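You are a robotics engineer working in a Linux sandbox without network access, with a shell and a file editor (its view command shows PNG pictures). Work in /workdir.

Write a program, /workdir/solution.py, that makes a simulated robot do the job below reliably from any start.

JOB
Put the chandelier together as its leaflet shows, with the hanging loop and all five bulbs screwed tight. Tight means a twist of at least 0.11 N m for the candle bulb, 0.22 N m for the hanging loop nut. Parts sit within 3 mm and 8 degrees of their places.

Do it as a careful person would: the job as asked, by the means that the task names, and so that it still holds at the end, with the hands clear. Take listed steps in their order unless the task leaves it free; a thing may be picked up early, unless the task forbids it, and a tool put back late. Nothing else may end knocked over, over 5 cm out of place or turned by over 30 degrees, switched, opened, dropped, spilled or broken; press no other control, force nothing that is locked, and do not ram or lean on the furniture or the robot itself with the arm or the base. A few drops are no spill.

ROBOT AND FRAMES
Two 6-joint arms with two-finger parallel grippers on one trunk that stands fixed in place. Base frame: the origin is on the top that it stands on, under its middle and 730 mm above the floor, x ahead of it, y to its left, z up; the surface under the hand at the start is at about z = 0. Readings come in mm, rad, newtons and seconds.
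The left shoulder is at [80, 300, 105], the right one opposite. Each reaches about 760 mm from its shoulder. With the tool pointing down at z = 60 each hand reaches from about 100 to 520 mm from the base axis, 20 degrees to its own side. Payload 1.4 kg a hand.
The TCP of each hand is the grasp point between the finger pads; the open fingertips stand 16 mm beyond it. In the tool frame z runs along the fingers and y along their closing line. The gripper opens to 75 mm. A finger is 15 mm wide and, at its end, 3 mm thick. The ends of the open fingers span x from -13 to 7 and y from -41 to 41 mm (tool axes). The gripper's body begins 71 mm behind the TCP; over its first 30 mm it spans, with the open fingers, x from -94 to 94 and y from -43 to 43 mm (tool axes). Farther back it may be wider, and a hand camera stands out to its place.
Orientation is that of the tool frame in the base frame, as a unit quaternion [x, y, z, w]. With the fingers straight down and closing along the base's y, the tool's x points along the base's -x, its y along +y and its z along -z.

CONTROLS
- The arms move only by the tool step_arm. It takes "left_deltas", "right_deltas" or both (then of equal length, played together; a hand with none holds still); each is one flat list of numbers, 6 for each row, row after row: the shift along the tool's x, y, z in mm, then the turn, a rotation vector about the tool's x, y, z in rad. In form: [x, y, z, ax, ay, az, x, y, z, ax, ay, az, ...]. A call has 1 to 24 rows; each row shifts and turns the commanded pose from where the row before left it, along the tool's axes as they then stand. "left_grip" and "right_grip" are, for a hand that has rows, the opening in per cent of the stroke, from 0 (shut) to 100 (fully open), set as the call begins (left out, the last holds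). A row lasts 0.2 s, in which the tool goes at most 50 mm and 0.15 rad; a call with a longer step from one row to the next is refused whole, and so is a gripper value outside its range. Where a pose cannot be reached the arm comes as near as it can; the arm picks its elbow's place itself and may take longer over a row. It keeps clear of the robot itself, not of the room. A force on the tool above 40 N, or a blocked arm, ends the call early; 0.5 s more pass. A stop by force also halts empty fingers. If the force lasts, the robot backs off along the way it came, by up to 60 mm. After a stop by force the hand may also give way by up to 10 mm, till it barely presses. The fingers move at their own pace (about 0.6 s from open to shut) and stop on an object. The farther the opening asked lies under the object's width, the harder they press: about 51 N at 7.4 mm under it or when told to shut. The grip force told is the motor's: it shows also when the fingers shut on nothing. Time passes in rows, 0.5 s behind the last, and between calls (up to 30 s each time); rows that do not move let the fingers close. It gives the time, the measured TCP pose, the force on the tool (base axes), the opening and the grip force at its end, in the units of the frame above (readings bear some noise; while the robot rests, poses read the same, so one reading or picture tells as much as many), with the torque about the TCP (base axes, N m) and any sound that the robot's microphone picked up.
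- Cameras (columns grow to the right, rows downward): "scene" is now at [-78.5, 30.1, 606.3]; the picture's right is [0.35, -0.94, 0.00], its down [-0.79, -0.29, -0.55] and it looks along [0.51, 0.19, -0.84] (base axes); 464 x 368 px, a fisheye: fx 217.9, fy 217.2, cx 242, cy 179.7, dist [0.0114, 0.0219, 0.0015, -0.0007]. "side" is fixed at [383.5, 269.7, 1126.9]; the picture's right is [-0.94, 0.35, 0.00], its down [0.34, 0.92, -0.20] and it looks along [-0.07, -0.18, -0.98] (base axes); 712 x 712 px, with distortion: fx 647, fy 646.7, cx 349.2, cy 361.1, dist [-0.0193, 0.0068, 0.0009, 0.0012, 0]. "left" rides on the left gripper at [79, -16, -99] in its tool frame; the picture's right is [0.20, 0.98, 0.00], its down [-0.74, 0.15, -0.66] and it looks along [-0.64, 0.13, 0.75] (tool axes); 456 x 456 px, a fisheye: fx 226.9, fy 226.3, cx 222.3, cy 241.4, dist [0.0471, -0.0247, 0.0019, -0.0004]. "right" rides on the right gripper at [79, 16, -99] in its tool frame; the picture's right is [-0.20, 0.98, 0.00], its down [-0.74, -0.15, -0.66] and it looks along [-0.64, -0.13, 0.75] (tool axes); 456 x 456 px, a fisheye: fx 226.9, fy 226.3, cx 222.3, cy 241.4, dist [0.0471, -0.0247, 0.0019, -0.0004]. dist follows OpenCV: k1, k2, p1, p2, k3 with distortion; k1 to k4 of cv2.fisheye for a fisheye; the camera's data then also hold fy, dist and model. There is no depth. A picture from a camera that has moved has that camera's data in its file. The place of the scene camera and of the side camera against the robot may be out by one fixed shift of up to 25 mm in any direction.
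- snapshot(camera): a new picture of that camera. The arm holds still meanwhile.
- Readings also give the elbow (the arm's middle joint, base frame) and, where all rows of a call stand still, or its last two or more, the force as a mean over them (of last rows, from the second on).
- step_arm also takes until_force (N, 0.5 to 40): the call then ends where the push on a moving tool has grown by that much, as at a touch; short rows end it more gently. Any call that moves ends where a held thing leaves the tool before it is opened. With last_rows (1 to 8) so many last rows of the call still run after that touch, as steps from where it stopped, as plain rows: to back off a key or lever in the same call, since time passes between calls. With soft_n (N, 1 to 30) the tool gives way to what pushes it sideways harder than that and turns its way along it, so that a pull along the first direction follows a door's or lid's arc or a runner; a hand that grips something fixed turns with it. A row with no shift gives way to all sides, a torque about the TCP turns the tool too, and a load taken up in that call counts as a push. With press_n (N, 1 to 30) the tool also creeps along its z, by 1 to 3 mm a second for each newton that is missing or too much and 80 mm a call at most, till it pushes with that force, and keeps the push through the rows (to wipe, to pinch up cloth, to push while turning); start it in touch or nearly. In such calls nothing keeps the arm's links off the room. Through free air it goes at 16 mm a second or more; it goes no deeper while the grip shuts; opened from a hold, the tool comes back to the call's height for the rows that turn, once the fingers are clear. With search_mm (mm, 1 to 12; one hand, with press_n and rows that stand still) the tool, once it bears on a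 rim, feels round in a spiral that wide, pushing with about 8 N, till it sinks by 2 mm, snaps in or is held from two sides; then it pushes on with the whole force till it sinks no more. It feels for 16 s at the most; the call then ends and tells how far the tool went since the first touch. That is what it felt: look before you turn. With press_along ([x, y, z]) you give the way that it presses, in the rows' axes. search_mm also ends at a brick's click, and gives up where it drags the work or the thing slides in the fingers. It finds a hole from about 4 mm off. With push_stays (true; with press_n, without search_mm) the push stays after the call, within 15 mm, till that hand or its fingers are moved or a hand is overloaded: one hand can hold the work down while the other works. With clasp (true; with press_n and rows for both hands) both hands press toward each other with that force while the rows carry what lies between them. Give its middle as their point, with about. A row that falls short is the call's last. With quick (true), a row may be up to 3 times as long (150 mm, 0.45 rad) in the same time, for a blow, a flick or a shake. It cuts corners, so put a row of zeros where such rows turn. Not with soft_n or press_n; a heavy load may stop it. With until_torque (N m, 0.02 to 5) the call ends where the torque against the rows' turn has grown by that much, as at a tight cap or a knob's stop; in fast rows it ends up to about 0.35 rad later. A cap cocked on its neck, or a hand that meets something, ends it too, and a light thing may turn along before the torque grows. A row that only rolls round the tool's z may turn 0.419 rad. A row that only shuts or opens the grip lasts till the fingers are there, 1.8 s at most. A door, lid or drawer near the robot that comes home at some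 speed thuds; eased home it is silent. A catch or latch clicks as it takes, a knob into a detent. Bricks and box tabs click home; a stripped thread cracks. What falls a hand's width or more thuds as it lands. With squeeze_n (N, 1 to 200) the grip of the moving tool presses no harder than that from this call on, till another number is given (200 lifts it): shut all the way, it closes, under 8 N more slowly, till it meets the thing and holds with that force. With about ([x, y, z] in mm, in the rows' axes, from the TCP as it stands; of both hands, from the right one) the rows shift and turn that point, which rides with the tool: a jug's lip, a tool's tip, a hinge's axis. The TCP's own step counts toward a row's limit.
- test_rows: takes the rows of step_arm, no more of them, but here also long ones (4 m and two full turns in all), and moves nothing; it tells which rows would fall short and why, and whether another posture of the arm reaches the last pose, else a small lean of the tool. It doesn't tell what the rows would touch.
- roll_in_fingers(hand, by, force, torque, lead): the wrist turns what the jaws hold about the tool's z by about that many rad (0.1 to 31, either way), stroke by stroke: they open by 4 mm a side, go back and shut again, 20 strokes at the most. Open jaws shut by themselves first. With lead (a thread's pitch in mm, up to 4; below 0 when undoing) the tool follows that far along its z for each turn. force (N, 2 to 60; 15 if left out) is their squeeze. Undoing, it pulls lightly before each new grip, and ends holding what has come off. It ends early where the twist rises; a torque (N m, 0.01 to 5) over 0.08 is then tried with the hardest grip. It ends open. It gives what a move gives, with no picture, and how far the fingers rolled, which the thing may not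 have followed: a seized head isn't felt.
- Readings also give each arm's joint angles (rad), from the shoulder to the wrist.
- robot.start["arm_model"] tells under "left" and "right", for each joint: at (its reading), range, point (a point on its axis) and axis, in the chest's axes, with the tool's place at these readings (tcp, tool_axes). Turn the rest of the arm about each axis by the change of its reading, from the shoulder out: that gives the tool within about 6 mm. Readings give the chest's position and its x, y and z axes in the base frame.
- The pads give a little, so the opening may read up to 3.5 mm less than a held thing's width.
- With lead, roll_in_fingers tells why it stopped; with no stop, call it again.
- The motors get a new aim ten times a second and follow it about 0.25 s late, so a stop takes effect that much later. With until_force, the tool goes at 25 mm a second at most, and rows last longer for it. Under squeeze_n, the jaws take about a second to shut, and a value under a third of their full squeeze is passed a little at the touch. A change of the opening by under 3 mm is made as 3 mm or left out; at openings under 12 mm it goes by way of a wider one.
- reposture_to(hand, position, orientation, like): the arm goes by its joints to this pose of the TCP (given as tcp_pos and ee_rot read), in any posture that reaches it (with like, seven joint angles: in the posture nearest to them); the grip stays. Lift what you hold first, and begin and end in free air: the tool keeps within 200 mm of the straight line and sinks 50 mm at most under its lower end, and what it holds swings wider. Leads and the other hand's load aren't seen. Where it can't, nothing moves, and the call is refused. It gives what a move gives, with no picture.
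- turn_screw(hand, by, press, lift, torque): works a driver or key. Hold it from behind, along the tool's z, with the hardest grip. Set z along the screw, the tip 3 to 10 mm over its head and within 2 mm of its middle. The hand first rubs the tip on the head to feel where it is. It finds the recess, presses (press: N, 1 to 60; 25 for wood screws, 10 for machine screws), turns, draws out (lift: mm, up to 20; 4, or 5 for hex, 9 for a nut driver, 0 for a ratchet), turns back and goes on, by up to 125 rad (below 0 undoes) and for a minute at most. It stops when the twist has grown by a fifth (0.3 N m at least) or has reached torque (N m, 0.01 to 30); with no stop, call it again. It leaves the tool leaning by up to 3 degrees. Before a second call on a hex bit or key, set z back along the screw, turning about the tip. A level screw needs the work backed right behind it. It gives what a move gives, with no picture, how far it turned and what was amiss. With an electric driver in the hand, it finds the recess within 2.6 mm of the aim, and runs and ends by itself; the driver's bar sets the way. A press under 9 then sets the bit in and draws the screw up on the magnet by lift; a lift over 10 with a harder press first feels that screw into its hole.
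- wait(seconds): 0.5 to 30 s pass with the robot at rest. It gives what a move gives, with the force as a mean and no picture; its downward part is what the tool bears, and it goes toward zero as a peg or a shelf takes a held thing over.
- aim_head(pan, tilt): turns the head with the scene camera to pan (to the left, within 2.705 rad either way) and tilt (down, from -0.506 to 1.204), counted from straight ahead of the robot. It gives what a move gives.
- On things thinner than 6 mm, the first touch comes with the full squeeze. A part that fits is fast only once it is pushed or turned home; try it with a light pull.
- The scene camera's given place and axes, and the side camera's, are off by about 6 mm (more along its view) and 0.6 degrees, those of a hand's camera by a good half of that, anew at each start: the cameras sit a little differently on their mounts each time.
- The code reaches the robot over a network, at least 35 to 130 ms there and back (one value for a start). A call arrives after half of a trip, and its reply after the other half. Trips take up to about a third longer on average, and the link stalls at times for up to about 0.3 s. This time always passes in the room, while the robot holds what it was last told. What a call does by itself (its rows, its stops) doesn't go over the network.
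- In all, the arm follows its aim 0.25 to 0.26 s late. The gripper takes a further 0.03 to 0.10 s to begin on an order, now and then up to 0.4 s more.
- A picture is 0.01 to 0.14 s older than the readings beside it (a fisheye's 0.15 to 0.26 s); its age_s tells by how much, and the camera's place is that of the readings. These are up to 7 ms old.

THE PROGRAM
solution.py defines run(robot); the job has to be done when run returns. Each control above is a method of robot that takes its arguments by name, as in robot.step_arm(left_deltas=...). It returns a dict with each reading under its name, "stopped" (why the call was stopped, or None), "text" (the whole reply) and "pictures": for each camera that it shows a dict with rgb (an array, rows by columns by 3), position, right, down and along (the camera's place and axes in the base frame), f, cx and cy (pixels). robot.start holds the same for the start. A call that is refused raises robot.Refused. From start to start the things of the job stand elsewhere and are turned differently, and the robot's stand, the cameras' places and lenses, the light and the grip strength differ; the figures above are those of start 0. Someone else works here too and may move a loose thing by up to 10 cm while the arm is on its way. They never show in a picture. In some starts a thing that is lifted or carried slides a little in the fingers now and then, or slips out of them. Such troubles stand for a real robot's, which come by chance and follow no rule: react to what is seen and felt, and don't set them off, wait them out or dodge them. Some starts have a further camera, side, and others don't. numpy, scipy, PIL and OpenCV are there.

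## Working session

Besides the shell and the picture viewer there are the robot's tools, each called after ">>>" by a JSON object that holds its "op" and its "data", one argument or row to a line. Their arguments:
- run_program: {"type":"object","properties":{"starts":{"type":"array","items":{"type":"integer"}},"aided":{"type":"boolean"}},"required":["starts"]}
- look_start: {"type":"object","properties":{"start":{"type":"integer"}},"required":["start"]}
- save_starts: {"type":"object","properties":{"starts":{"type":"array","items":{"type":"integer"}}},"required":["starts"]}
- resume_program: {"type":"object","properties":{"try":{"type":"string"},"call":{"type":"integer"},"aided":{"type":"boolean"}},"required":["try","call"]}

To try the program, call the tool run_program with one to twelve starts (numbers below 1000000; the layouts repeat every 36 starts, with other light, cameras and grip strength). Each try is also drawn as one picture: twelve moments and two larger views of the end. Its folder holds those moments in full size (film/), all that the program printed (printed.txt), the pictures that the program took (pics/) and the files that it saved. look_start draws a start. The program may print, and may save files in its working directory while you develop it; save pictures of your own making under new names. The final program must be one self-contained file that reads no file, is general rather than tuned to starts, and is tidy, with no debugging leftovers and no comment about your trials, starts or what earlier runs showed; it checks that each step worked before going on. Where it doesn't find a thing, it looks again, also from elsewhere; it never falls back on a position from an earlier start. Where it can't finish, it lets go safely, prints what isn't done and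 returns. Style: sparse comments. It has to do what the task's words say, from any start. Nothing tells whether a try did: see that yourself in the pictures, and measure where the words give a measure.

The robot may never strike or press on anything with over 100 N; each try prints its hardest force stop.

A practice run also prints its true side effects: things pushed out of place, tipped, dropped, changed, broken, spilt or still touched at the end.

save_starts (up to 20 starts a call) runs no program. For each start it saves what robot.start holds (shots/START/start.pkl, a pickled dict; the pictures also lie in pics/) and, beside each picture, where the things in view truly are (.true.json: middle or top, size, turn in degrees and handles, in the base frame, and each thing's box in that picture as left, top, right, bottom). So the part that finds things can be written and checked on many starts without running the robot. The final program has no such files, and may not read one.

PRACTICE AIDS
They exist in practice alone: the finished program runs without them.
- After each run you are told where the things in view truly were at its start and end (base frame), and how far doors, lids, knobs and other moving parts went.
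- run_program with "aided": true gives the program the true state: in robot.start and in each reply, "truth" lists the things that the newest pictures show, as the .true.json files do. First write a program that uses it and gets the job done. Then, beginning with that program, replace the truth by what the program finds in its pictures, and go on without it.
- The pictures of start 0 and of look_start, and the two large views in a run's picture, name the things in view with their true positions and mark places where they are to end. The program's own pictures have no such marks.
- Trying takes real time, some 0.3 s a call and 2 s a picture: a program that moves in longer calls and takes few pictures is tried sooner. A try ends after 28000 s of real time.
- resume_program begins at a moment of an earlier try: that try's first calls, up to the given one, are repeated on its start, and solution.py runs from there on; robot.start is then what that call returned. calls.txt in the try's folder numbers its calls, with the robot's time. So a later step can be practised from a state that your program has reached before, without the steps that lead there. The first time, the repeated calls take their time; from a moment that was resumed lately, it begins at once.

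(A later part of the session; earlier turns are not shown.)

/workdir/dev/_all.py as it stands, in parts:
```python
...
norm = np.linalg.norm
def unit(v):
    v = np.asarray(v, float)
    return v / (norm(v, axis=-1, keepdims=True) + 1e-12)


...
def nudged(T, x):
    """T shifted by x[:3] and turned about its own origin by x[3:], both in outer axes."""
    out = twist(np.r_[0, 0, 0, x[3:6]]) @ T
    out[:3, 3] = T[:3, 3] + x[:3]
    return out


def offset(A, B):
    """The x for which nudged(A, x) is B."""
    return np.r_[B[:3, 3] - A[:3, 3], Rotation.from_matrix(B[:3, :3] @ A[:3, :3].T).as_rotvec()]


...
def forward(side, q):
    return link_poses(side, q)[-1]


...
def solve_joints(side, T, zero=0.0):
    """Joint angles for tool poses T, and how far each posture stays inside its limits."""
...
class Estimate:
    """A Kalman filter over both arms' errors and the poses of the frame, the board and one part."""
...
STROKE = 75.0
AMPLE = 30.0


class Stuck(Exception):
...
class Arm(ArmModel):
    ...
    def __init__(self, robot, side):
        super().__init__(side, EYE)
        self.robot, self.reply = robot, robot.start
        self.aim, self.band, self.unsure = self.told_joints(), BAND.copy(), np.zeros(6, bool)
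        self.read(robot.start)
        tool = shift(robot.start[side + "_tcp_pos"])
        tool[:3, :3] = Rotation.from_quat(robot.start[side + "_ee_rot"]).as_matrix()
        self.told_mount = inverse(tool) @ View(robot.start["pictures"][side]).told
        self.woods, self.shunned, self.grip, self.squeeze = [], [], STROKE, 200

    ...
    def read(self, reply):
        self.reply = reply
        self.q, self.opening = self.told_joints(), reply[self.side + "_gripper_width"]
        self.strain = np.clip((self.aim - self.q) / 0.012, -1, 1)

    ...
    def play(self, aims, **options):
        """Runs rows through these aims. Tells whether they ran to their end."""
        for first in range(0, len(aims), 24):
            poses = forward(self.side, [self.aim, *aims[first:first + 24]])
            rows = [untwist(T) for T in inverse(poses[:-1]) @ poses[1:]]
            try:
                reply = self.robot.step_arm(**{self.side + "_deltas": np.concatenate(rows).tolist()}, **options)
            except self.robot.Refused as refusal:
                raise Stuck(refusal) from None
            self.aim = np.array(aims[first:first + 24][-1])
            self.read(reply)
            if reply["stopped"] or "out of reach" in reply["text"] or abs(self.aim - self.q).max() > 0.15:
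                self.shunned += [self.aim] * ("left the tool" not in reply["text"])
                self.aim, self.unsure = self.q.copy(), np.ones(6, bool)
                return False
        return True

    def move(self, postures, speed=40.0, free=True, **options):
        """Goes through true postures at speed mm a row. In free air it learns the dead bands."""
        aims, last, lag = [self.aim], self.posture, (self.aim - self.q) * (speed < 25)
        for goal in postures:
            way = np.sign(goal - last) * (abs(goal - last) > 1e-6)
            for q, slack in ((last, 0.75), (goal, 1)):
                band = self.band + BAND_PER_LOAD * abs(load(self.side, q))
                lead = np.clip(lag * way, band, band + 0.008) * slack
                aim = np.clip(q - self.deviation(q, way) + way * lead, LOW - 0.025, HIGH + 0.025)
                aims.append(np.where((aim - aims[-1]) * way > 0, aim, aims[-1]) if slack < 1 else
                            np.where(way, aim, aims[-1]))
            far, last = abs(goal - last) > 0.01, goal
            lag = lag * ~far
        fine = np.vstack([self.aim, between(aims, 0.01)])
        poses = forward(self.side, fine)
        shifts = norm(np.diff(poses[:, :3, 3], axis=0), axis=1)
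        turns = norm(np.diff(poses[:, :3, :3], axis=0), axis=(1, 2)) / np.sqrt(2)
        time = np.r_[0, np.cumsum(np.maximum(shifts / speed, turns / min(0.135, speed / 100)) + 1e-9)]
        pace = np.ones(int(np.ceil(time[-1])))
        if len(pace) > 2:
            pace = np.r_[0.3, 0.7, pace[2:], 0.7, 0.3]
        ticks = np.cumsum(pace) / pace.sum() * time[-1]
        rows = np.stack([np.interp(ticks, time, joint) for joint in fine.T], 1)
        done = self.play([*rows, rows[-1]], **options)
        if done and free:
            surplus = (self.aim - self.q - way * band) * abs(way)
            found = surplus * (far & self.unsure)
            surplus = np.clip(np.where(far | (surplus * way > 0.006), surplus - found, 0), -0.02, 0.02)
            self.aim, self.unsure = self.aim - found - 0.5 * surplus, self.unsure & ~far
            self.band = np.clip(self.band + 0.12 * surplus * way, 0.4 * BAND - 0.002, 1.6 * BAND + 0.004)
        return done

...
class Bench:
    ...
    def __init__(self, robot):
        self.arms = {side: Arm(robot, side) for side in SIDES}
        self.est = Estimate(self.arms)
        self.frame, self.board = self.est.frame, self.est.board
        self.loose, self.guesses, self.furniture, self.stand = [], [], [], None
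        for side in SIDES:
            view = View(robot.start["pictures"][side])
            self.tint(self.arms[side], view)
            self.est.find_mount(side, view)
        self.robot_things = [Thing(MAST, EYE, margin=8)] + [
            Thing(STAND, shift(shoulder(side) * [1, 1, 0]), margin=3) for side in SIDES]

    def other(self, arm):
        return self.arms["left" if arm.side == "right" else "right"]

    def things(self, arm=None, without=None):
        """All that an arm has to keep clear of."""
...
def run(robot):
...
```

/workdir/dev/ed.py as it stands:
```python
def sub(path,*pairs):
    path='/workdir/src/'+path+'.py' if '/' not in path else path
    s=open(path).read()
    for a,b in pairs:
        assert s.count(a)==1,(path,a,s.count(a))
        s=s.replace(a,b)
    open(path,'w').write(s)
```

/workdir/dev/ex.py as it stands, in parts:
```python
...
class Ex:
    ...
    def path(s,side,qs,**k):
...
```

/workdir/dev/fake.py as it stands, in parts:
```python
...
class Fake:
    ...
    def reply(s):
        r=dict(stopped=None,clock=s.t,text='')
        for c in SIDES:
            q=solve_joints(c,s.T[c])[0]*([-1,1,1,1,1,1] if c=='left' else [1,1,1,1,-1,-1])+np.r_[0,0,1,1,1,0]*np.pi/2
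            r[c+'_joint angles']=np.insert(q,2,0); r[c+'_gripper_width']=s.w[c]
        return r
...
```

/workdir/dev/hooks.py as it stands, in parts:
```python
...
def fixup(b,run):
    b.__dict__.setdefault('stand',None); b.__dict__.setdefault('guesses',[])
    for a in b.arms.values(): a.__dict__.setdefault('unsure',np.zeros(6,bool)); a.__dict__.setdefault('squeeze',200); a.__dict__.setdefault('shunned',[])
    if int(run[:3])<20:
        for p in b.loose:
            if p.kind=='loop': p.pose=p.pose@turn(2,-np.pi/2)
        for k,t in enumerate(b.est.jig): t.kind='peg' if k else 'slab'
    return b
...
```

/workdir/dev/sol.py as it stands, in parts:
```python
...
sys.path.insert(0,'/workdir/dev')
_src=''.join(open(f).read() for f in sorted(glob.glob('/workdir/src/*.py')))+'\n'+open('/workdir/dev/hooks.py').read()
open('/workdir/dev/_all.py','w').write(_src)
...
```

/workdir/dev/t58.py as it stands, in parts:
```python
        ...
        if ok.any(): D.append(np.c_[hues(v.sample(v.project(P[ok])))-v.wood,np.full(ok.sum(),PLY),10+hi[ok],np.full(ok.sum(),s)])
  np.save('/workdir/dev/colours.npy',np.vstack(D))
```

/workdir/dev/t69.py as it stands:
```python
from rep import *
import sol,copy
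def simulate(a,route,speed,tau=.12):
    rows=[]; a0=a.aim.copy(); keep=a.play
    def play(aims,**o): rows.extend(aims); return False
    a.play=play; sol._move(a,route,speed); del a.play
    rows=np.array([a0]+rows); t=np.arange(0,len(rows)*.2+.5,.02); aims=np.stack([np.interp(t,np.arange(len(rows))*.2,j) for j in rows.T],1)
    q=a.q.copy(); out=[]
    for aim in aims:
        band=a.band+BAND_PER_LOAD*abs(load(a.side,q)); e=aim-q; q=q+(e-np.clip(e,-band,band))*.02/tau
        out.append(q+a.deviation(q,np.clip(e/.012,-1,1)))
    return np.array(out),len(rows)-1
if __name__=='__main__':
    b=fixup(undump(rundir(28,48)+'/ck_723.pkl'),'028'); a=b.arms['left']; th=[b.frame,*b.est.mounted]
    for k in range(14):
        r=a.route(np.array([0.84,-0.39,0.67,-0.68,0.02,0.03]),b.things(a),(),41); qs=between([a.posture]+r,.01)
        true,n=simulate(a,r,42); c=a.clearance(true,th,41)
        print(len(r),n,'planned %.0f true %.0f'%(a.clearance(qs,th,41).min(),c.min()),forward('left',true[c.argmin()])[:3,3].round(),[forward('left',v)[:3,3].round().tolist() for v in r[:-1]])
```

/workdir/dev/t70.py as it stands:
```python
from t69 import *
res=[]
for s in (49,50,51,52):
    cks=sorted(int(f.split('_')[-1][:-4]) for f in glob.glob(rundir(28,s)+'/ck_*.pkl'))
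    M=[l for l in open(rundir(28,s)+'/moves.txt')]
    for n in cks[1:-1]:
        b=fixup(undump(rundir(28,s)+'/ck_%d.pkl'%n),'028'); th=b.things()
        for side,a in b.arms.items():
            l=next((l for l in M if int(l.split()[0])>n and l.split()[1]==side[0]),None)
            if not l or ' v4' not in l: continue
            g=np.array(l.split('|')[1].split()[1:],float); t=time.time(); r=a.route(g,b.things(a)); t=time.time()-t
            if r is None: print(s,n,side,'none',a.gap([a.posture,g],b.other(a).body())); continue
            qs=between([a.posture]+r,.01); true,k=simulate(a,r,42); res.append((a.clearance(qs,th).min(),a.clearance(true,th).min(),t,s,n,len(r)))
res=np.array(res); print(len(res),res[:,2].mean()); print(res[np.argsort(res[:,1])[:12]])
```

```bash
cd /workdir && grep -h -o "hand out of reach.*" runs/0[12]*/texts.txt | sed 's/hand out of reach, approached as far as the arm can: //' | sort | uniq -c | sort -rn | cut -c1-260 | head -20; for a in "38 62" "38 125" "43 202" "44 120"; do set -- $a; awk -v n=$2 '$1>=n-4 && $1<=n+6 && $2=="l"' runs/024_start$1/moves.txt | sed -E 's/\| band[^|]*//' | cut -c1-220; echo; done
```

```text
     13 row 1 (row 1: the arm can't take that pose from this posture; short by 0.0 mm and 0.052 rad)
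      2 row 1 (row 1: the arm can't take that pose from this posture; short by 0.0 mm and 0.087 rad)
      2 row 1 (row 1: the arm can't take that pose from this posture; short by 0.0 mm and 0.07 rad)
      1 row 9 (row 9: the arm would meet the robot's body; short by 12.0 mm and 0.035 rad)
      1 row 8 (row 8: the arm would meet the robot's body; short by 11.0 mm and 0.035 rad)
      1 row 7 (row 7: the arm would meet the other arm; short by 1.0 mm and 0.087 rad)
      1 row 6 (row 6: the arm would meet the other arm; short by 1.0 mm and 0.087 rad)
      1 row 5 (row 5: joint 4, 5 at its end (1 is at the shoulder); short by 7.0 mm and 0.017 rad)
      1 row 4 (row 4: the arm would meet the robot's body; short by 7.0 mm and 0.0 rad)
      1 row 4 (row 4: the arm would meet the other arm; short by 1.0 mm and 0.07 rad)
      1 row 2 (row 2: the arm would meet the other arm; short by 7.0 mm and 0.035 rad)
      1 row 2 (row 2: the arm would meet the other arm; short by 4.0 mm and 0.052 rad)
      1 row 2 (row 2: the arm would meet the other arm; short by 11.0 mm and 0.035 rad)
      1 row 17 (row 17: the arm would meet the other arm; short by 0.0 mm and 0.122 rad)
      1 row 15 (row 15: the arm would meet the other arm; short by 1.0 mm and 0.087 rad)
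      1 row 13 (row 13: the arm would meet the other arm; short by 0.0 mm and 0.087 rad)
      1 row 1 (row 1: the arm would meet the other arm; short by 4.0 mm and 0.052 rad)
  62 l v42 F| q -1.33  0.55 -0.03 -1.26 -0.29 -0.27 | go -2510  1056  -134  -932  -343  -313 | miss    -1    -7    17     4    18     1 | lag     0     0     0     0     0     0 | mm [ 1.1  5.2 -3.8] [0.3, 2.5, 1.3]
  64 l v20 F| q -1.33  0.50 -0.13 -1.11 -0.28 -0.27 | go     2   -35  -117   152    -1    -1 | miss     1    26    16   -29   -19    -8 | lag     9   -44   -19    21     1    -3 | mm [ -1.8  -1.9 -15. ] [-0.7, 0.1, -4.0]
  65 l v40 F| q  0.26 -0.49  0.10 -0.33  0.00 -0.00 | go  1591 -1018   220   803   297   276 | miss   -32    33   -11   -16     2     1 | lag     8   -11    24    29    15   -10 | mm [11.1 -4.4 -1.2] [3.7, -1.7, 4.9]
  67 l v42 F| q -0.70  0.55 -0.50 -0.19 -0.22 -0.92 | go  -935  1004  -597   163  -218  -926 | miss     3     8     0     2    13    -6 | lag     7    25    20    22   -21    13 | mm [ 2.3  2.7 -3.4] [-1.3, -0.1, 1.5]

 125 l v42 F| q -1.33  0.54 -0.02 -1.27 -0.26 -0.23 | go -2523  1055  -133  -953  -316  -275 | miss    -3   -17     6    10    27    -1 | lag     0     0     0     0     0     0 | mm [2.3 2.9 4.9] [0.6, -0.9, 3.6]
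 127 l v40 F| q  0.26 -0.49  0.10 -0.33  0.00  0.00 | go  1598 -1010   118   932   231   229 | miss   -57    10    32   -16    45    30 | lag     6    -6    17    21    15    11 | mm [  4.6  -5.9 -10.5] [3.4, -0.5, 4.4]
 128 l v42 F| q -0.70  0.55 -0.51 -0.18 -0.21 -0.93 | go  -908  1029  -642   164  -262  -955 | miss     3    -8    14    -3     3     2 | lag     6    29    10    23    13   -12 | mm [-0.5  2.8 -0.2] [-0.3, -0.7, 2.5]
 131 l v42 F| q -0.37  0.33 -0.19 -0.22  0.23  1.22 | go   333  -211   308   -30   440  2146 | miss    -3     2     4     1     0     5 | lag     8    21   -17    21   -14   -13 | mm [-1.1 -0.6 -1.9] [-6.2, 1.8, -3.6]

 200 l v42 F| q -1.39  0.86 -0.71 -0.51 -0.14 -1.14 | go -2579  1356  -793  -195  -171 -1157 | miss     2     3    26     2     7    -1 | lag    -6    35    -5   -22    15    15 | mm [  1.4   6.6 -10.1] [0.1, 5.8, 0.1]
 202 l v15 F| q -1.39  0.88 -0.64 -0.59 -0.14 -1.13 | go    -3    15    42   -72    -6     9 | miss     3   -16   -43    72    14   -10 | lag     0     0     0     0     0     0 | mm [ 2.5  6.6 17.8] [-0.2, 4.0, 0.9]
 204 l v20 F| q -1.39  0.92 -0.94 -0.31 -0.13 -1.14 | go     1    50  -260   211    -0    -1 | miss    -6   -50   263  -214     2     4 | lag     0     0     0     0     0     0 | mm [ -2.   -0.7 -42.6] [-2.5, 9.8, -1.1]
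 206 l v20 F| q -1.39  0.93 -0.94 -0.31 -0.13 -1.14 | go     1    48  -256   208    -0    -1 | miss     1    39    -9    -8    -1     2 | lag     6    36   -21    21   -16   -17 | mm [  1.1  -2.4 -17. ] [-2.5, 15.5, -3.7
 208 l v40 F| q  0.25 -0.49  0.09 -0.32  0.01  0.01 | go  1634 -1456  1038     1   141  1142 | miss     9    -1    -5    11    -8    -8 | lag     5   -12    23   -27   -18   -14 | mm [-2.5  0.5  0.6] [2.7, -1.6, 5.8]

 116 l v42 F| q -1.38  0.69 -0.22 -1.30  0.40  0.36 | go -1648  1171  -314  -981   384   363 | miss    -2    12    -4     1    -2    -8 | lag    -6    27   -17    21    18   -11 | mm [-1.  -0.5 -5.4] [-2.1, 10.1, -1.2]
 118 l v15 F| q -1.42  0.69 -0.12 -1.40  0.42  0.38 | go   -30   -10   103   -98    31    29 | miss    -5     6     8     2     6    -0 | lag    -4   -37    15   -23    14    14 | mm [-2.4  2.5 -6.2] [2.2, -10.6, -0.6]
 120 l v15 c| q -1.43  0.72 -0.12 -1.42  0.43  0.39 | go   -10    22   -11   -20     0    12 | miss    11   -22    11    18     3    -9 | lag     0     0     0     0     0     0 | mm [6.3 6.7 5.4] [-1.2, 6.7, 0.7]
 122 l v20 F| q -1.42  0.65 -0.21 -1.26  0.43  0.38 | go     2   -47   -94   141    -1    -1 | miss    -1    18     2   -25     2     1 | lag     8   -31   -18    22   -17   -15 | mm [ 0.3 -3.7 -6.9] [0.0, -0.3, -2.9]
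 124 l v40 F| q  0.26 -0.48  0.09 -0.32  0.00 -0.00 | go  1684 -1156   298   962  -433  -388 | miss    62   -34    33     2   -49   -23 | lag     5    33   -41    21   -16    14 | mm [-9.6  3.9 -4.4] [-1.5, -1.8, -4.7]
```

```bash
cd /workdir && cat src/a_geometry.py | sed -n 1,163p
```

```text
"""Assembles the chandelier with two soft arms, guided by the hand cameras.

Known shapes are fitted to edges in the pictures. This calibrates the arms, finds the
parts, and lines a held part up with its seat. Lengths are mm and angles rad.
"""
import itertools
from collections import Counter, namedtuple
from contextlib import suppress
from functools import cached_property

import cv2
import numpy as np
from scipy.spatial import ConvexHull
from scipy.spatial.transform import Rotation

cv2.setNumThreads(1)

# ---------------------------------------------------------------- geometry

UP = np.array([0.0, 0.0, 1.0])
EYE = np.eye(4)
norm = np.linalg.norm


def unit(v):
    v = np.asarray(v, float)
    return v / (norm(v, axis=-1, keepdims=True) + 1e-12)


def wrap(angle):
    return (angle + np.pi) % (2 * np.pi) - np.pi


def turn(axis, angle):
    """Rotation about coordinate axis 0, 1 or 2, as a pose; angle may be an array."""
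    angle = np.asarray(angle, float)
    T = np.tile(EYE, angle.shape + (1, 1))
    i, j = (axis + 1) % 3, (axis + 2) % 3
    T[..., i, i] = T[..., j, j] = np.cos(angle)
    T[..., j, i] = np.sin(angle)
    T[..., i, j] = -T[..., j, i]
    return T


def shift(x, y=None, z=None):
    p = np.asarray(x, float) if y is None else np.stack(np.broadcast_arrays(x, y, z), -1)
    T = np.tile(EYE, p.shape[:-1] + (1, 1))
    T[..., :3, 3] = p
    return T


def inverse(T):
    out = np.zeros_like(T)
    out[..., :3, :3] = np.swapaxes(T[..., :3, :3], -1, -2)
    out[..., :3, 3] = -np.einsum("...ji,...j->...i", T[..., :3, :3], T[..., :3, 3])
    out[..., 3, 3] = 1
    return out


def apply(T, points):
    return np.asarray(points, float) @ T[:3, :3].T + T[:3, 3]


def twist(x):
    """The pose with shift x[:3] and rotation vector x[3:]."""
    T = shift(x[:3])
    T[:3, :3] = cv2.Rodrigues(np.array(x[3:6], float))[0]
    return T


def untwist(T):
    return np.r_[T[:3, 3], Rotation.from_matrix(T[:3, :3]).as_rotvec()]


def nudged(T, x):
    """T shifted by x[:3] and turned about its own origin by x[3:], both in outer axes."""
    out = twist(np.r_[0, 0, 0, x[3:6]]) @ T
    out[:3, 3] = T[:3, 3] + x[:3]
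    return out


def offset(A, B):
    """The x for which nudged(A, x) is B."""
    return np.r_[B[:3, 3] - A[:3, 3], Rotation.from_matrix(B[:3, :3] @ A[:3, :3].T).as_rotvec()]


def along(point, axis):
    """A pose at point with its z along axis and its x level."""
    z = unit(axis)
    x = np.cross(UP, z)
    x = unit(x) if norm(x) > 1e-6 else np.array([1.0, 0, 0])
    T = shift(point)
    T[:3, :3] = np.stack([x, np.cross(z, x), z], 1)
    return T


def angle_between(a, b):
    return np.arccos(np.clip(np.sum(unit(a) * unit(b), -1), -1, 1))


# ---------------------------------------------------------------- kinematics

SIDES = {"left": 1, "right": -1}
LOW = np.array([-2.5, -1.5, -1.5, -3.05, -1.5, -2.02])
HIGH = np.array([2.5, 2.0, 1.4, -0.07, 1.5, 2.02])
LINKS = [(0, 0, 0), (20, 0, 0), (0, 0, 264), (245, 0, 60), (0, 0, -74), (0, 0, 0)]
AXES = [2, 1, 1, 1, 0, 2]
FLIP = turn(1, np.pi)
FLANGE = shift(-44, 0, -166.25) @ FLIP


def shoulder(side):
    return np.array([60.0, 300.0 * SIDES[side], 105.0])


def link_poses(side, q):
    """The poses of the six links and of the tool; q may hold many postures."""
    q = np.asarray(q, float)
    T, out = shift(shoulder(side)), []
    for i in range(6):
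        T = T @ shift(LINKS[i]) @ turn(AXES[i], q[..., i])
        out.append(T)
    return out + [T @ FLANGE]


def forward(side, q):
    return link_poses(side, q)[-1]


def jacobian(side, q):
    poses = link_poses(side, q)
    axes = np.array([T[:3, a] for T, a in zip(poses, AXES)])
    arms = poses[-1][:3, 3] - np.array([T[:3, 3] for T in poses[:6]])
    return np.vstack([np.cross(axes, arms).T, axes.T])


def solve_joints(side, T, zero=0.0):
    """Joint angles for tool poses T, and how far each posture stays inside its limits."""
    W = T @ inverse(FLANGE)
    w = W[..., :3, 3] - shoulder(side)
    q1 = np.arctan2(w[..., 1], w[..., 0])
    M = turn(2, -q1) @ W
    q5 = np.arcsin(np.clip(-M[..., 1, 2], -1, 1))
    pitch = np.arctan2(M[..., 0, 2], M[..., 2, 2])
    q6 = np.arctan2(M[..., 1, 0], M[..., 1, 1])
    x = np.hypot(w[..., 0], w[..., 1]) - 20 + 74 * np.sin(pitch)
    z = w[..., 2] + 74 * np.cos(pitch)
    fore = np.hypot(245, 60)
    c = (x * x + z * z - 264 ** 2 - fore ** 2) / (2 * 264 * fore)
    bend = np.arccos(np.clip(c, -1, 1))
    q2 = np.arctan2(x, z) - np.arctan2(fore * np.sin(bend), 264 + fore * np.cos(bend))
    q3 = bend - np.arctan2(245, 60)
    q = np.stack([q1, q2, q3, pitch - q2 - q3, q5, q6], -1)
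    room = np.minimum(q - zero - LOW, HIGH - q + zero).min(-1)
    room = np.minimum(room, np.minimum(bend - 0.3, (np.hypot(w[..., 0], w[..., 1]) - 40) / 200))
    return q, room


def tool_pose(point, heading, tilt, roll=0.0):
    """The tool at point, leaning by tilt from straight down so as to point toward heading."""
    return shift(point) @ turn(2, heading) @ turn(1, -np.asarray(tilt)) @ turn(2, roll) @ FLIP
```

```bash
cd /workdir && dev/lf 28 48 478 600 | cut -c1-120 | head -50; cat dev/pick.py | head -30; python3 - <<'EOF'
import glob,re,numpy as np
C=np.array([0.7,0.7,0.7,0.03,0.03,0.03]); out=[]
for d in sorted(glob.glob('/workdir/runs/02[48]_*')):
    L=open(d+'/log.txt').read().split('\n'); last=None
    for l in L:
        if 'grasp error' in l: last=l
        if ' width ' in l and last:
            e=np.array([float(x) for x in last.split('error [')[1].strip(']').split()]); out.append((np.linalg.norm(e/C),d[-11:],l[:40],e)); last=None
out.sort(key=lambda o:-o[0]); print(len(out))
for o in out[:24]: print('%.1f'%o[0],*o[1:])
EOF
```

```text
[479 1076s] take 0 [ 0.02 -0.03 -0.02 -0. 0. 0. ]
[481 1078s] grasp error [ 0.24 -0.53 0.68 0.01 -0. -0. ]
[482 1080s] width 51.30 52
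[483 1084s] STOPPED step_arm stopped in row 9 (left hand): the held thing left the tool; the commanded pose is now the m
[483 1084s] TROUBLE stopped in row 9 (left hand): the held thing left the tool; the commanded pose is now the measured o
[491 1099s] find on 0.02 [-1.4 3.12 11.09 0.03 0.1 0. ]
[535 1180s] PICK cup left 0.30 direct 0 [491.4 297.79 27. ] 22.50
[537 1201s] take 14 [-0.04 -0.04 -0.23 -0. 0. -0. ]
[539 1203s] take 0 [ 0.04 0.04 -0.04 -0. 0. 0. ]
[541 1205s] grasp error [ 0.22 -0.05 0.61 0. -0. 0. ]
[542 1208s] width 51.30 52
[544 1210s] in hand [ 0.64 0.13 1.46 -0.01 0.01 -0. ]
[544 1210s] put on 0.00 release 0.00
[546 1217s] watch 300.00
[548 1217s] refind [0.42, 0.58] 0.41 0.41 [ 0.42 -0.09 -0.57 0. 0. 0. ]
[548 1217s] enter [ 1.72 0.09 -20.02] [-1.79 -5.79] [391.16 92.87 1.25]
[551 1228s] refind [0.17, 0.56] 0.34 0.36 [ 0.21 -0. -0.27 0. 0. -0. ]
[551 1228s] enter [ 0.21 0.33 -5.49] [ 0.27 -0.85] [391.15 92.87 1.25]
[554 1239s] enter [-0.83 0.39 -5. ] [-2.23 -1.52] [391.14 92.87 1.25]
[557 1241s] enter [-0.67 0.25 -4.12] [-3.96 -3.94] [391.14 92.86 1.25]
[560 1243s] enter [ 0.94 -0.06 -1.29] [ -6.59 -11.04] [391.13 92.85 1.24]
[563 1245s] refind [0.32, 0.57] 0.39 0.39 [-0.01 -0.01 0.02 -0. 0. 0. ]
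[563 1245s] enter [-0.51 0.13 -0.25] [-7.15 -9.1 ] [391.13 92.84 1.24]
[566 1256s] enter [-0.33 0.24 5.51] [-3.23 -7.3 ] [391.01 92.77 1.24]
[569 1259s] lower 15.00 [-1.08 0.1 -1.95 9.64 15.27 -0. ] [True, True] [391.07 92.84 1.24]
[572 1262s] lower 0.00 [-0.75 0.19 -1.55 -2.19 6.75 0. ] [True, True] [390.96 92.67 1.24]
[576 1267s] seated [-0.17 0.24 -0.46 0. -0.01 0. ] [True, True]
[576 1267s] checkpoint SEAT 8 cup cpu 476
[576 1267s] PICK cup left 0.30 direct 0 [405.77 382.38 27.25] 22.50
[578 1274s] take 14 [ 0.64 -0.1 -0.37 0. -0.04 0. ]
[580 1277s] take 0 [ 0.11 0.06 -0.16 -0. 0. -0. ]
[582 1279s] grasp error [ 1.06 0.1 1.5 0.01 -0. -0. ]
[584 1280s] grasp error [-1.05 -0.1 1.31 0.01 0.01 -0.01]
[585 1283s] width 50.70 52
[587 1285s] in hand [-0.87 0.33 1.93 0. 0. -0.01]
[587 1285s] put on 0.00 release 0.00
[591 1301s] watch 230.00
[593 1301s] refind [0.63, 0.51] 0.40 0.40 [ 0.23 -0.06 -0.3 0. 0. -0. ]
[593 1301s] enter [ 1.21 -1.31 -19.26] [-10.16 2.11] [390.97 92.61 1.24]
[596 1314s] enter [-0.41 0.67 -4.75] [-4.89 -2.25] [390.99 92.61 1.24]
[599 1316s] enter [-0.41 -0.22 -3.99] [-3.78 -1.09] [391. 92.59 1.24]
from rep import *
# pick.py half size run:start:n[:x,y,z] ...   crops with all known things drawn
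half=float(sys.argv[1]); size=int(sys.argv[2]); ims=[]; lab=[]
for a in sys.argv[3:]:
    w=a.split(':'); run,start,n=map(int,w[:3]); r=records(run,start,0,n)[-1]
    v=opened(r); p=r['part']; th=[r['frame']]+[p]*bool(p); o=th+r['mounted']+r['loose']
    c=np.array(w[3].split(','),float) if len(w)>3 else p.centre if p else None
    ims.append(draw(v,[t for t in o if t.kind!='frame'],c,half,size=size,others=o,spacing=5)); lab.append('%d %d %s p%.2f'%(start,r['n'],v.side[0],r['sup']['part'][0]))
montage(ims,min(1600//size,len(ims)),'a',labels=lab)
725
60.7 028_start53 [1009 1740s] width 21.10 [ 1.620e+01 -6.820e+00  3.867e+01 -1.000e-02 -3.000e-02  0.000e+00]
41.5 028_start50 [1313 2431s] width 0.00 35.00 [-10.47 -12.18 -23.97  -0.08   0.11   0.  ]
26.4 028_start54 [1527 2746s] width 0.00 35.00 [-1.473e+01  2.640e+00 -1.072e+01 -1.000e-02  6.000e-02 -0.000e+00]
22.5 028_start49 [1463 2745s] width 32.00 35.00 [-10.67   3.48 -10.98   0.02   0.04   0.  ]
21.4 028_start53 [996 1722s] width 32.80 [ 5.48 -5.05 12.99 -0.02 -0.   -0.02]
20.0 028_start55 [1246 2182s] width 30.80 35.00 [ 6.180e+00 -1.195e+01 -3.680e+00 -1.000e-02  0.000e+00 -3.000e-02]
15.8 028_start53 [1037 1781s] width 32.80 [ 8.40e-01 -1.26e+00  1.09e+01 -2.00e-02  2.00e-02 -1.00e-02]
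11.0 028_start54 [368 831s] width 25.00 [-2.35 -1.57 -7.12 -0.02  0.03 -0.01]
9.3 028_start55 [1131 1964s] width 33.20 [-2.77  1.25 -5.72  0.01  0.01 -0.  ]
8.2 028_start49 [1201 2264s] width 33.40 [-0.1  -0.    5.7  -0.   -0.01 -0.01]
8.0 028_start53 [1050 1799s] width 33.50 [-0.11 -1.74 -5.22 -0.01  0.03 -0.02]
7.8 028_start49 [652 1332s] width 51.10 52 [ 1.11 -0.4  -5.33 -0.02 -0.01  0.  ]
7.1 028_start53 [1022 1760s] width 33.50 [-1.99  0.15 -4.52 -0.01  0.01  0.01]
6.5 024_start42 [157 329s] width 35.00 38.40 [-1.67  1.37 -3.91 -0.02 -0.02  0.01]
6.3 028_start53 [460 890s] width 35.90 [ 1.31  0.41 -4.15 -0.01 -0.01 -0.03]
6.3 024_start46 [301 581s] width 25.20 25.80 [ 2.33  3.59 -0.83  0.01 -0.01  0.02]
6.2 028_start53 [1349 2255s] width 33.10 [-1.92  1.29 -3.69 -0.01 -0.   -0.01]
6.2 028_start53 [1063 1816s] width 33.10 [ 0.14 -0.26  4.29 -0.01 -0.01 -0.01]
5.8 028_start53 [1677 2877s] width 33.50 [ 3.21 -2.38 -0.14  0.01  0.02 -0.03]
5.7 028_start53 [480 920s] width 50.30 52 [ 2.58 -0.26  3.05 -0.01 -0.01 -0.  ]
5.7 024_start42 [283 570s] width 29.30 32 [ 2.13  0.55 -3.3  -0.   -0.02  0.  ]
5.1 028_start55 [1505 2675s] width 33.20 [-2.47 -2.4   0.62 -0.02  0.   -0.03]
5.1 028_start54 [395 882s] width 35.90 [ 3.22  1.06  1.02  0.02 -0.   -0.01]
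5.1 028_start53 [1139 1917s] width 33.50 [ 1.54 -2.85 -1.24 -0.03 -0.01 -0.02]
```

```bash
cd /workdir && cp -r src src_29 && cat > /tmp/e1.py <<'EOF'
import sys,re,glob; sys.path.insert(0,'/workdir/dev')
from ed import sub
sub('a_geometry',("import itertools\n","import itertools\nimport re\n"))
sub('g_arm',
("""            self.read(reply)
            if reply["stopped"] or "out of reach" in reply["text"] or abs(self.aim - self.q).max() > 0.15:
                self.shunned += [self.aim] * ("left the tool" not in reply["text"])
                self.aim, self.unsure = self.q.copy(), np.ones(6, bool)
                return False
        return True
""","""            self.read(reply)
            if reply["stopped"]:
                # A stop sets the commanded poses of both arms to the measured ones.
                self.aim, self.other.aim = self.q.copy(), self.other.q.copy()
            elif short := re.search(r"\\(row (\\d+):.*? short by ([\\d.]+) mm and ([\\d.]+) rad", reply["text"]):
                asked, lacking = poses[int(short[1])], [[float(short[2])], [float(short[3])]]
                back = offset(asked, forward(self.side, self.q)).reshape(2, 3)
                back = unit(back) * np.minimum(norm(back, axis=1, keepdims=True), lacking)
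                self.aim = solve_joints(self.side, nudged(asked, back.ravel()))[0]
            elif abs(self.aim - self.q).max() < ASTRAY:
                continue
            if abs(self.aim - self.q).max() > ASTRAY:
                self.aim = self.q.copy()
            self.unsure[:] = True
            return False
        return True
"""),
("AMPLE = 30.0\n","AMPLE = 30.0\nASTRAY = 0.35\n"),
("self.robot, self.reply = robot, robot.start\n","self.robot, self.reply, self.other = robot, robot.start, None\n"),
("aims, last, lag = [self.aim], self.posture, (self.aim - self.q) * (speed < 25)\n","aims, last, lag, run = [self.aim], self.posture, (self.aim - self.q) * (speed < 25), np.zeros(6)\n"),
("""            far, last = abs(goal - last) > 0.01, goal
            lag = lag * ~far
""","""            run = np.where(run * way < 0, 0, run) + goal - last
            lag, last = lag * (abs(goal - last) < 0.01), goal
"""),
("""        if done and free:
            surplus = (self.aim - self.q - way * band) * abs(way)
""","""        if not done and "until_torque" not in options and "left the tool" not in self.reply["text"]:
            self.shunned.append(rows[-1])
        if done and free:
            surplus, far = (self.aim - self.q - way * band) * abs(way), run * way > 0.01
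"""))
sub('i_bench',
("""        self.est = Estimate(self.arms)
""","""        for arm, other in itertools.permutations(self.arms.values()):
            arm.other = other
        self.est = Estimate(self.arms)
"""),
("""    def other(self, arm):
        return self.arms["left" if arm.side == "right" else "right"]

""",""))
for f in glob.glob('/workdir/src/*.py'):
    s=open(f).read(); t=re.sub(r'self\.other\((\w+)\)',r'\1.other',s)
    if s!=t: open(f,'w').write(t)
sub('/workdir/dev/hooks.py',("    if int(run[:3])<20:","    b.arms['left'].other,b.arms['right'].other=b.arms['right'],b.arms['left']\n    if int(run[:3])<20:"))
EOF
python3 /tmp/e1.py; grep -n "other(" src/*.py dev/r_*.py dev/t66.py dev/t69.py dev/t70.py; dev/lf 28 48 700 900 | grep -n -E "retry|TROUBLE|CRASH" | cut -c1-120 | head -20; cat src/f_search.py | sed -n 1,120p
```

```text
dev/t70.py:12:            if r is None: print(s,n,side,'none',a.gap([a.posture,g],b.other(a).body())); continue
22:[736 1533s] retry 0 (0.06 220) (0.06 221) (0.35 283) (0.36 285)
23:[736 1533s] retry 1 (0.06 220) (0.24 245) (0.35 283) (0.37 296)
24:[736 1533s] retry 2 (0.06 220) (0.09 333) (0.35 283) (0.33 359)
25:[736 1533s] retry 0 (0.07 426) (0.08 426) (0.42 374) (0.42 371)
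26:[736 1533s] retry 1 (0.07 426) (0.18 393) (0.42 374) (0.42 363)
27:[736 1533s] retry 2 (0.07 426) (0.11 269) (0.42 374) (0.43 376)
28:[736 1533s] CRASH Traceback (most recent call last):
# ---------------------------------------------------------------- finding things

CELL = 3.0
CORNER = np.array([-30.0, -720.0])
CELLS = (288, 480)
LEVELS = np.arange(6.0, 67, BOARD_TOP)
SURE, LIKELY = 0.4, 0.25


def plan_points(z, stride=1):
    i, j = (np.mgrid[:CELLS[0]:stride, :CELLS[1]:stride] + (stride - 1) / 2) * CELL
    return np.stack([i + CORNER[0], j + CORNER[1], np.full(i.shape, z)], -1)


class Plan:
    """Level slices through the scene, on which the views vote with the colours they see."""

    def __init__(self, views, levels, others=()):
        self.views, self.levels, self.maps, self.cache = views, levels, [], {}
        middle = plan_points(np.mean(levels), 6)
        self.weights = []
        for view in views:
            near = norm(middle - view.eye, axis=-1)
            seen = near < 750
            seen[seen] = view.sees(middle[seen], others)
            weight = cv2.erode(seen * (view.eye[2] / near * 300 / near) ** 2, np.ones((2, 2)))
            self.weights.append(cv2.resize(weight.astype(np.float32), CELLS[::-1]))
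            self.maps.append([view.project(plan_points(z, 4)).astype(np.float32) for z in levels])

    def slices(self, finishes):
        key = tuple(finishes)
        if key not in self.cache:
            total = np.zeros((len(self.levels), *CELLS), np.float32)
            for view, weight, maps in zip(self.views, self.weights, self.maps):
                chance = view.chance(finishes)
                for layer, pixels in zip(total, maps):
                    layer += weight * cv2.remap(chance, cv2.resize(pixels, CELLS[::-1]), None, cv2.INTER_LINEAR)
            self.cache[key] = total / (sum(self.weights) + 0.05)
        return self.cache[key]

    def vote(self, shape, finishes, attitude, yaws, band=(5, 13)):
        """How well the shape, so posed and turned by the best of yaws, fits at each cell; and that yaw."""
        n = int((shape.radius + norm(apply(attitude, shape.centre)[:2]) + band[1]) / CELL)
        grid = np.mgrid[-n:n + 1, -n:n + 1, :1].transpose(3, 1, 2, 0) * CELL
        d = shape.distance(apply(inverse(attitude), grid + self.levels[:, None, None, None] * UP))
        inside, around = d < 1.5, (d > band[0]) & (d < band[1])
        kernels = (inside / max(inside.sum(), 1) - around / around.sum()).astype(np.float32)
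        best, which = np.full(CELLS, -1, np.float32), np.zeros(CELLS, np.float32)
        for yaw in yaws:
            spin = cv2.getRotationMatrix2D((n, n), np.degrees(yaw), 1)
            score = sum(cv2.filter2D(layer, -1, cv2.warpAffine(k, spin, k.shape), borderType=cv2.BORDER_CONSTANT)
                        for layer, k in zip(self.slices(finishes), kernels) if k.any())
            which[score > best] = yaw
            best = np.maximum(best, score)
        return best, which

    def best_place(self, shape, finishes, z, yaws, allowed=True, band=(5, 13)):
        score, yaw = self.vote(shape, finishes, shift(0, 0, z), yaws, band)
        cell = np.unravel_index((score * allowed).argmax(), CELLS)
        return np.r_[CORNER + np.multiply(cell, CELL), yaw[cell]]


def attitudes(kind, tumbled):
    """The ways a part can rest on a level top, each with the headings worth trying."""
    headings = np.arange(16) * np.pi / 8
    tilts = {"vase": [0, 1.87], "ball": [0, 1.571], "sleeve": [0, 1.571], "bulb": [1.6], "loop": [0, 1.84]}.get(kind, [0])
    if tumbled:
        tilts = tilts + [np.pi] * (kind == "vase") + [1.571, np.pi] * (FINISHES[kind] == [BRASS])
    out = []
    for tilt in tilts:
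        T = turn(1, tilt)
        low = apply(T, SKINS[kind])[:, 2].min()
        count = 16 if np.sin(tilt) > 0.5 and kind not in ("ball", "sleeve") else 1
        count = 8 if (kind, tilt) in (("loop", 0), ("sleeve", 1.571)) else count
        out.append((shift(-apply(T, SHAPES[kind].centre) * [1, 1, 0] - UP * low) @ T, headings[:count]))
    return out


def all_attitudes(part):
    """The part's pose with its axis in all directions."""
    rise = np.linspace(1, 0 if part.kind == "ball" else -1, 40)
    axes = np.stack([np.sqrt(1 - rise ** 2) * f(2.4 * np.arange(40)) for f in (np.cos, np.sin)] + [rise], 1)
    return [along(part.centre, axis) @ turn(2, np.pi / 2) @ shift(-part.shape.centre) for axis in axes]


def on_board(board, points, margin=0.0):
    return (abs(apply(inverse(board.pose), points)[..., :2]) < BOARD_SIZE + margin).all(-1)


def peaks(score, least, count):
    top = (score >= cv2.dilate(score, np.ones((9, 9)))) & (score > least)
    cells = np.argwhere(top)[np.argsort(-score[top])]
    return [tuple(c) for c in cells[:count]]


def candidates(plan, board, kind, allowed, count, tumbled):
    """Likely poses of parts of one kind: for each spot, one pose per attitude, the best first."""
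    high = on_board(board, plan_points(0))
    scores, yaws, poses = [], [], []
    for T, headings in attitudes(kind, tumbled):
        low, up = (plan.vote(SHAPES[kind], FINISHES[kind], shift(0, 0, z) @ T, headings) for z in (0, BOARD_TOP))
        scores.append(np.where(high, up[0], low[0]))
        yaws.append(np.where(high, up[1], low[1]))
        poses.append(T)
    out = []
    for i, j in peaks(np.max(scores, 0) * allowed, 0.06, count):
        found = []
        for score, yaw, T in zip(scores, yaws, poses):
            i0, j0 = max(i - 4, 0), max(j - 4, 0)
            window = score[i0:i + 5, j0:j + 5]
            cell = tuple(np.add(np.unravel_index(window.argmax(), window.shape), (i0, j0)))
            place = shift(*(CORNER + np.multiply(cell, CELL)), BOARD_TOP * high[cell])
            found.append((float(score[cell]), place @ turn(2, yaw[cell]) @ T))
        out.append(sorted(found, key=lambda f: -f[0]))
    return out


def freedom(kind, pose, mm, rad):
    """Covariance of a part's pose; a turn about its own axis matters only for the loop."""
    across = np.eye(3) - (0 if kind == "loop" else 0.97) * np.outer(pose[:3, 2], pose[:3, 2])
```

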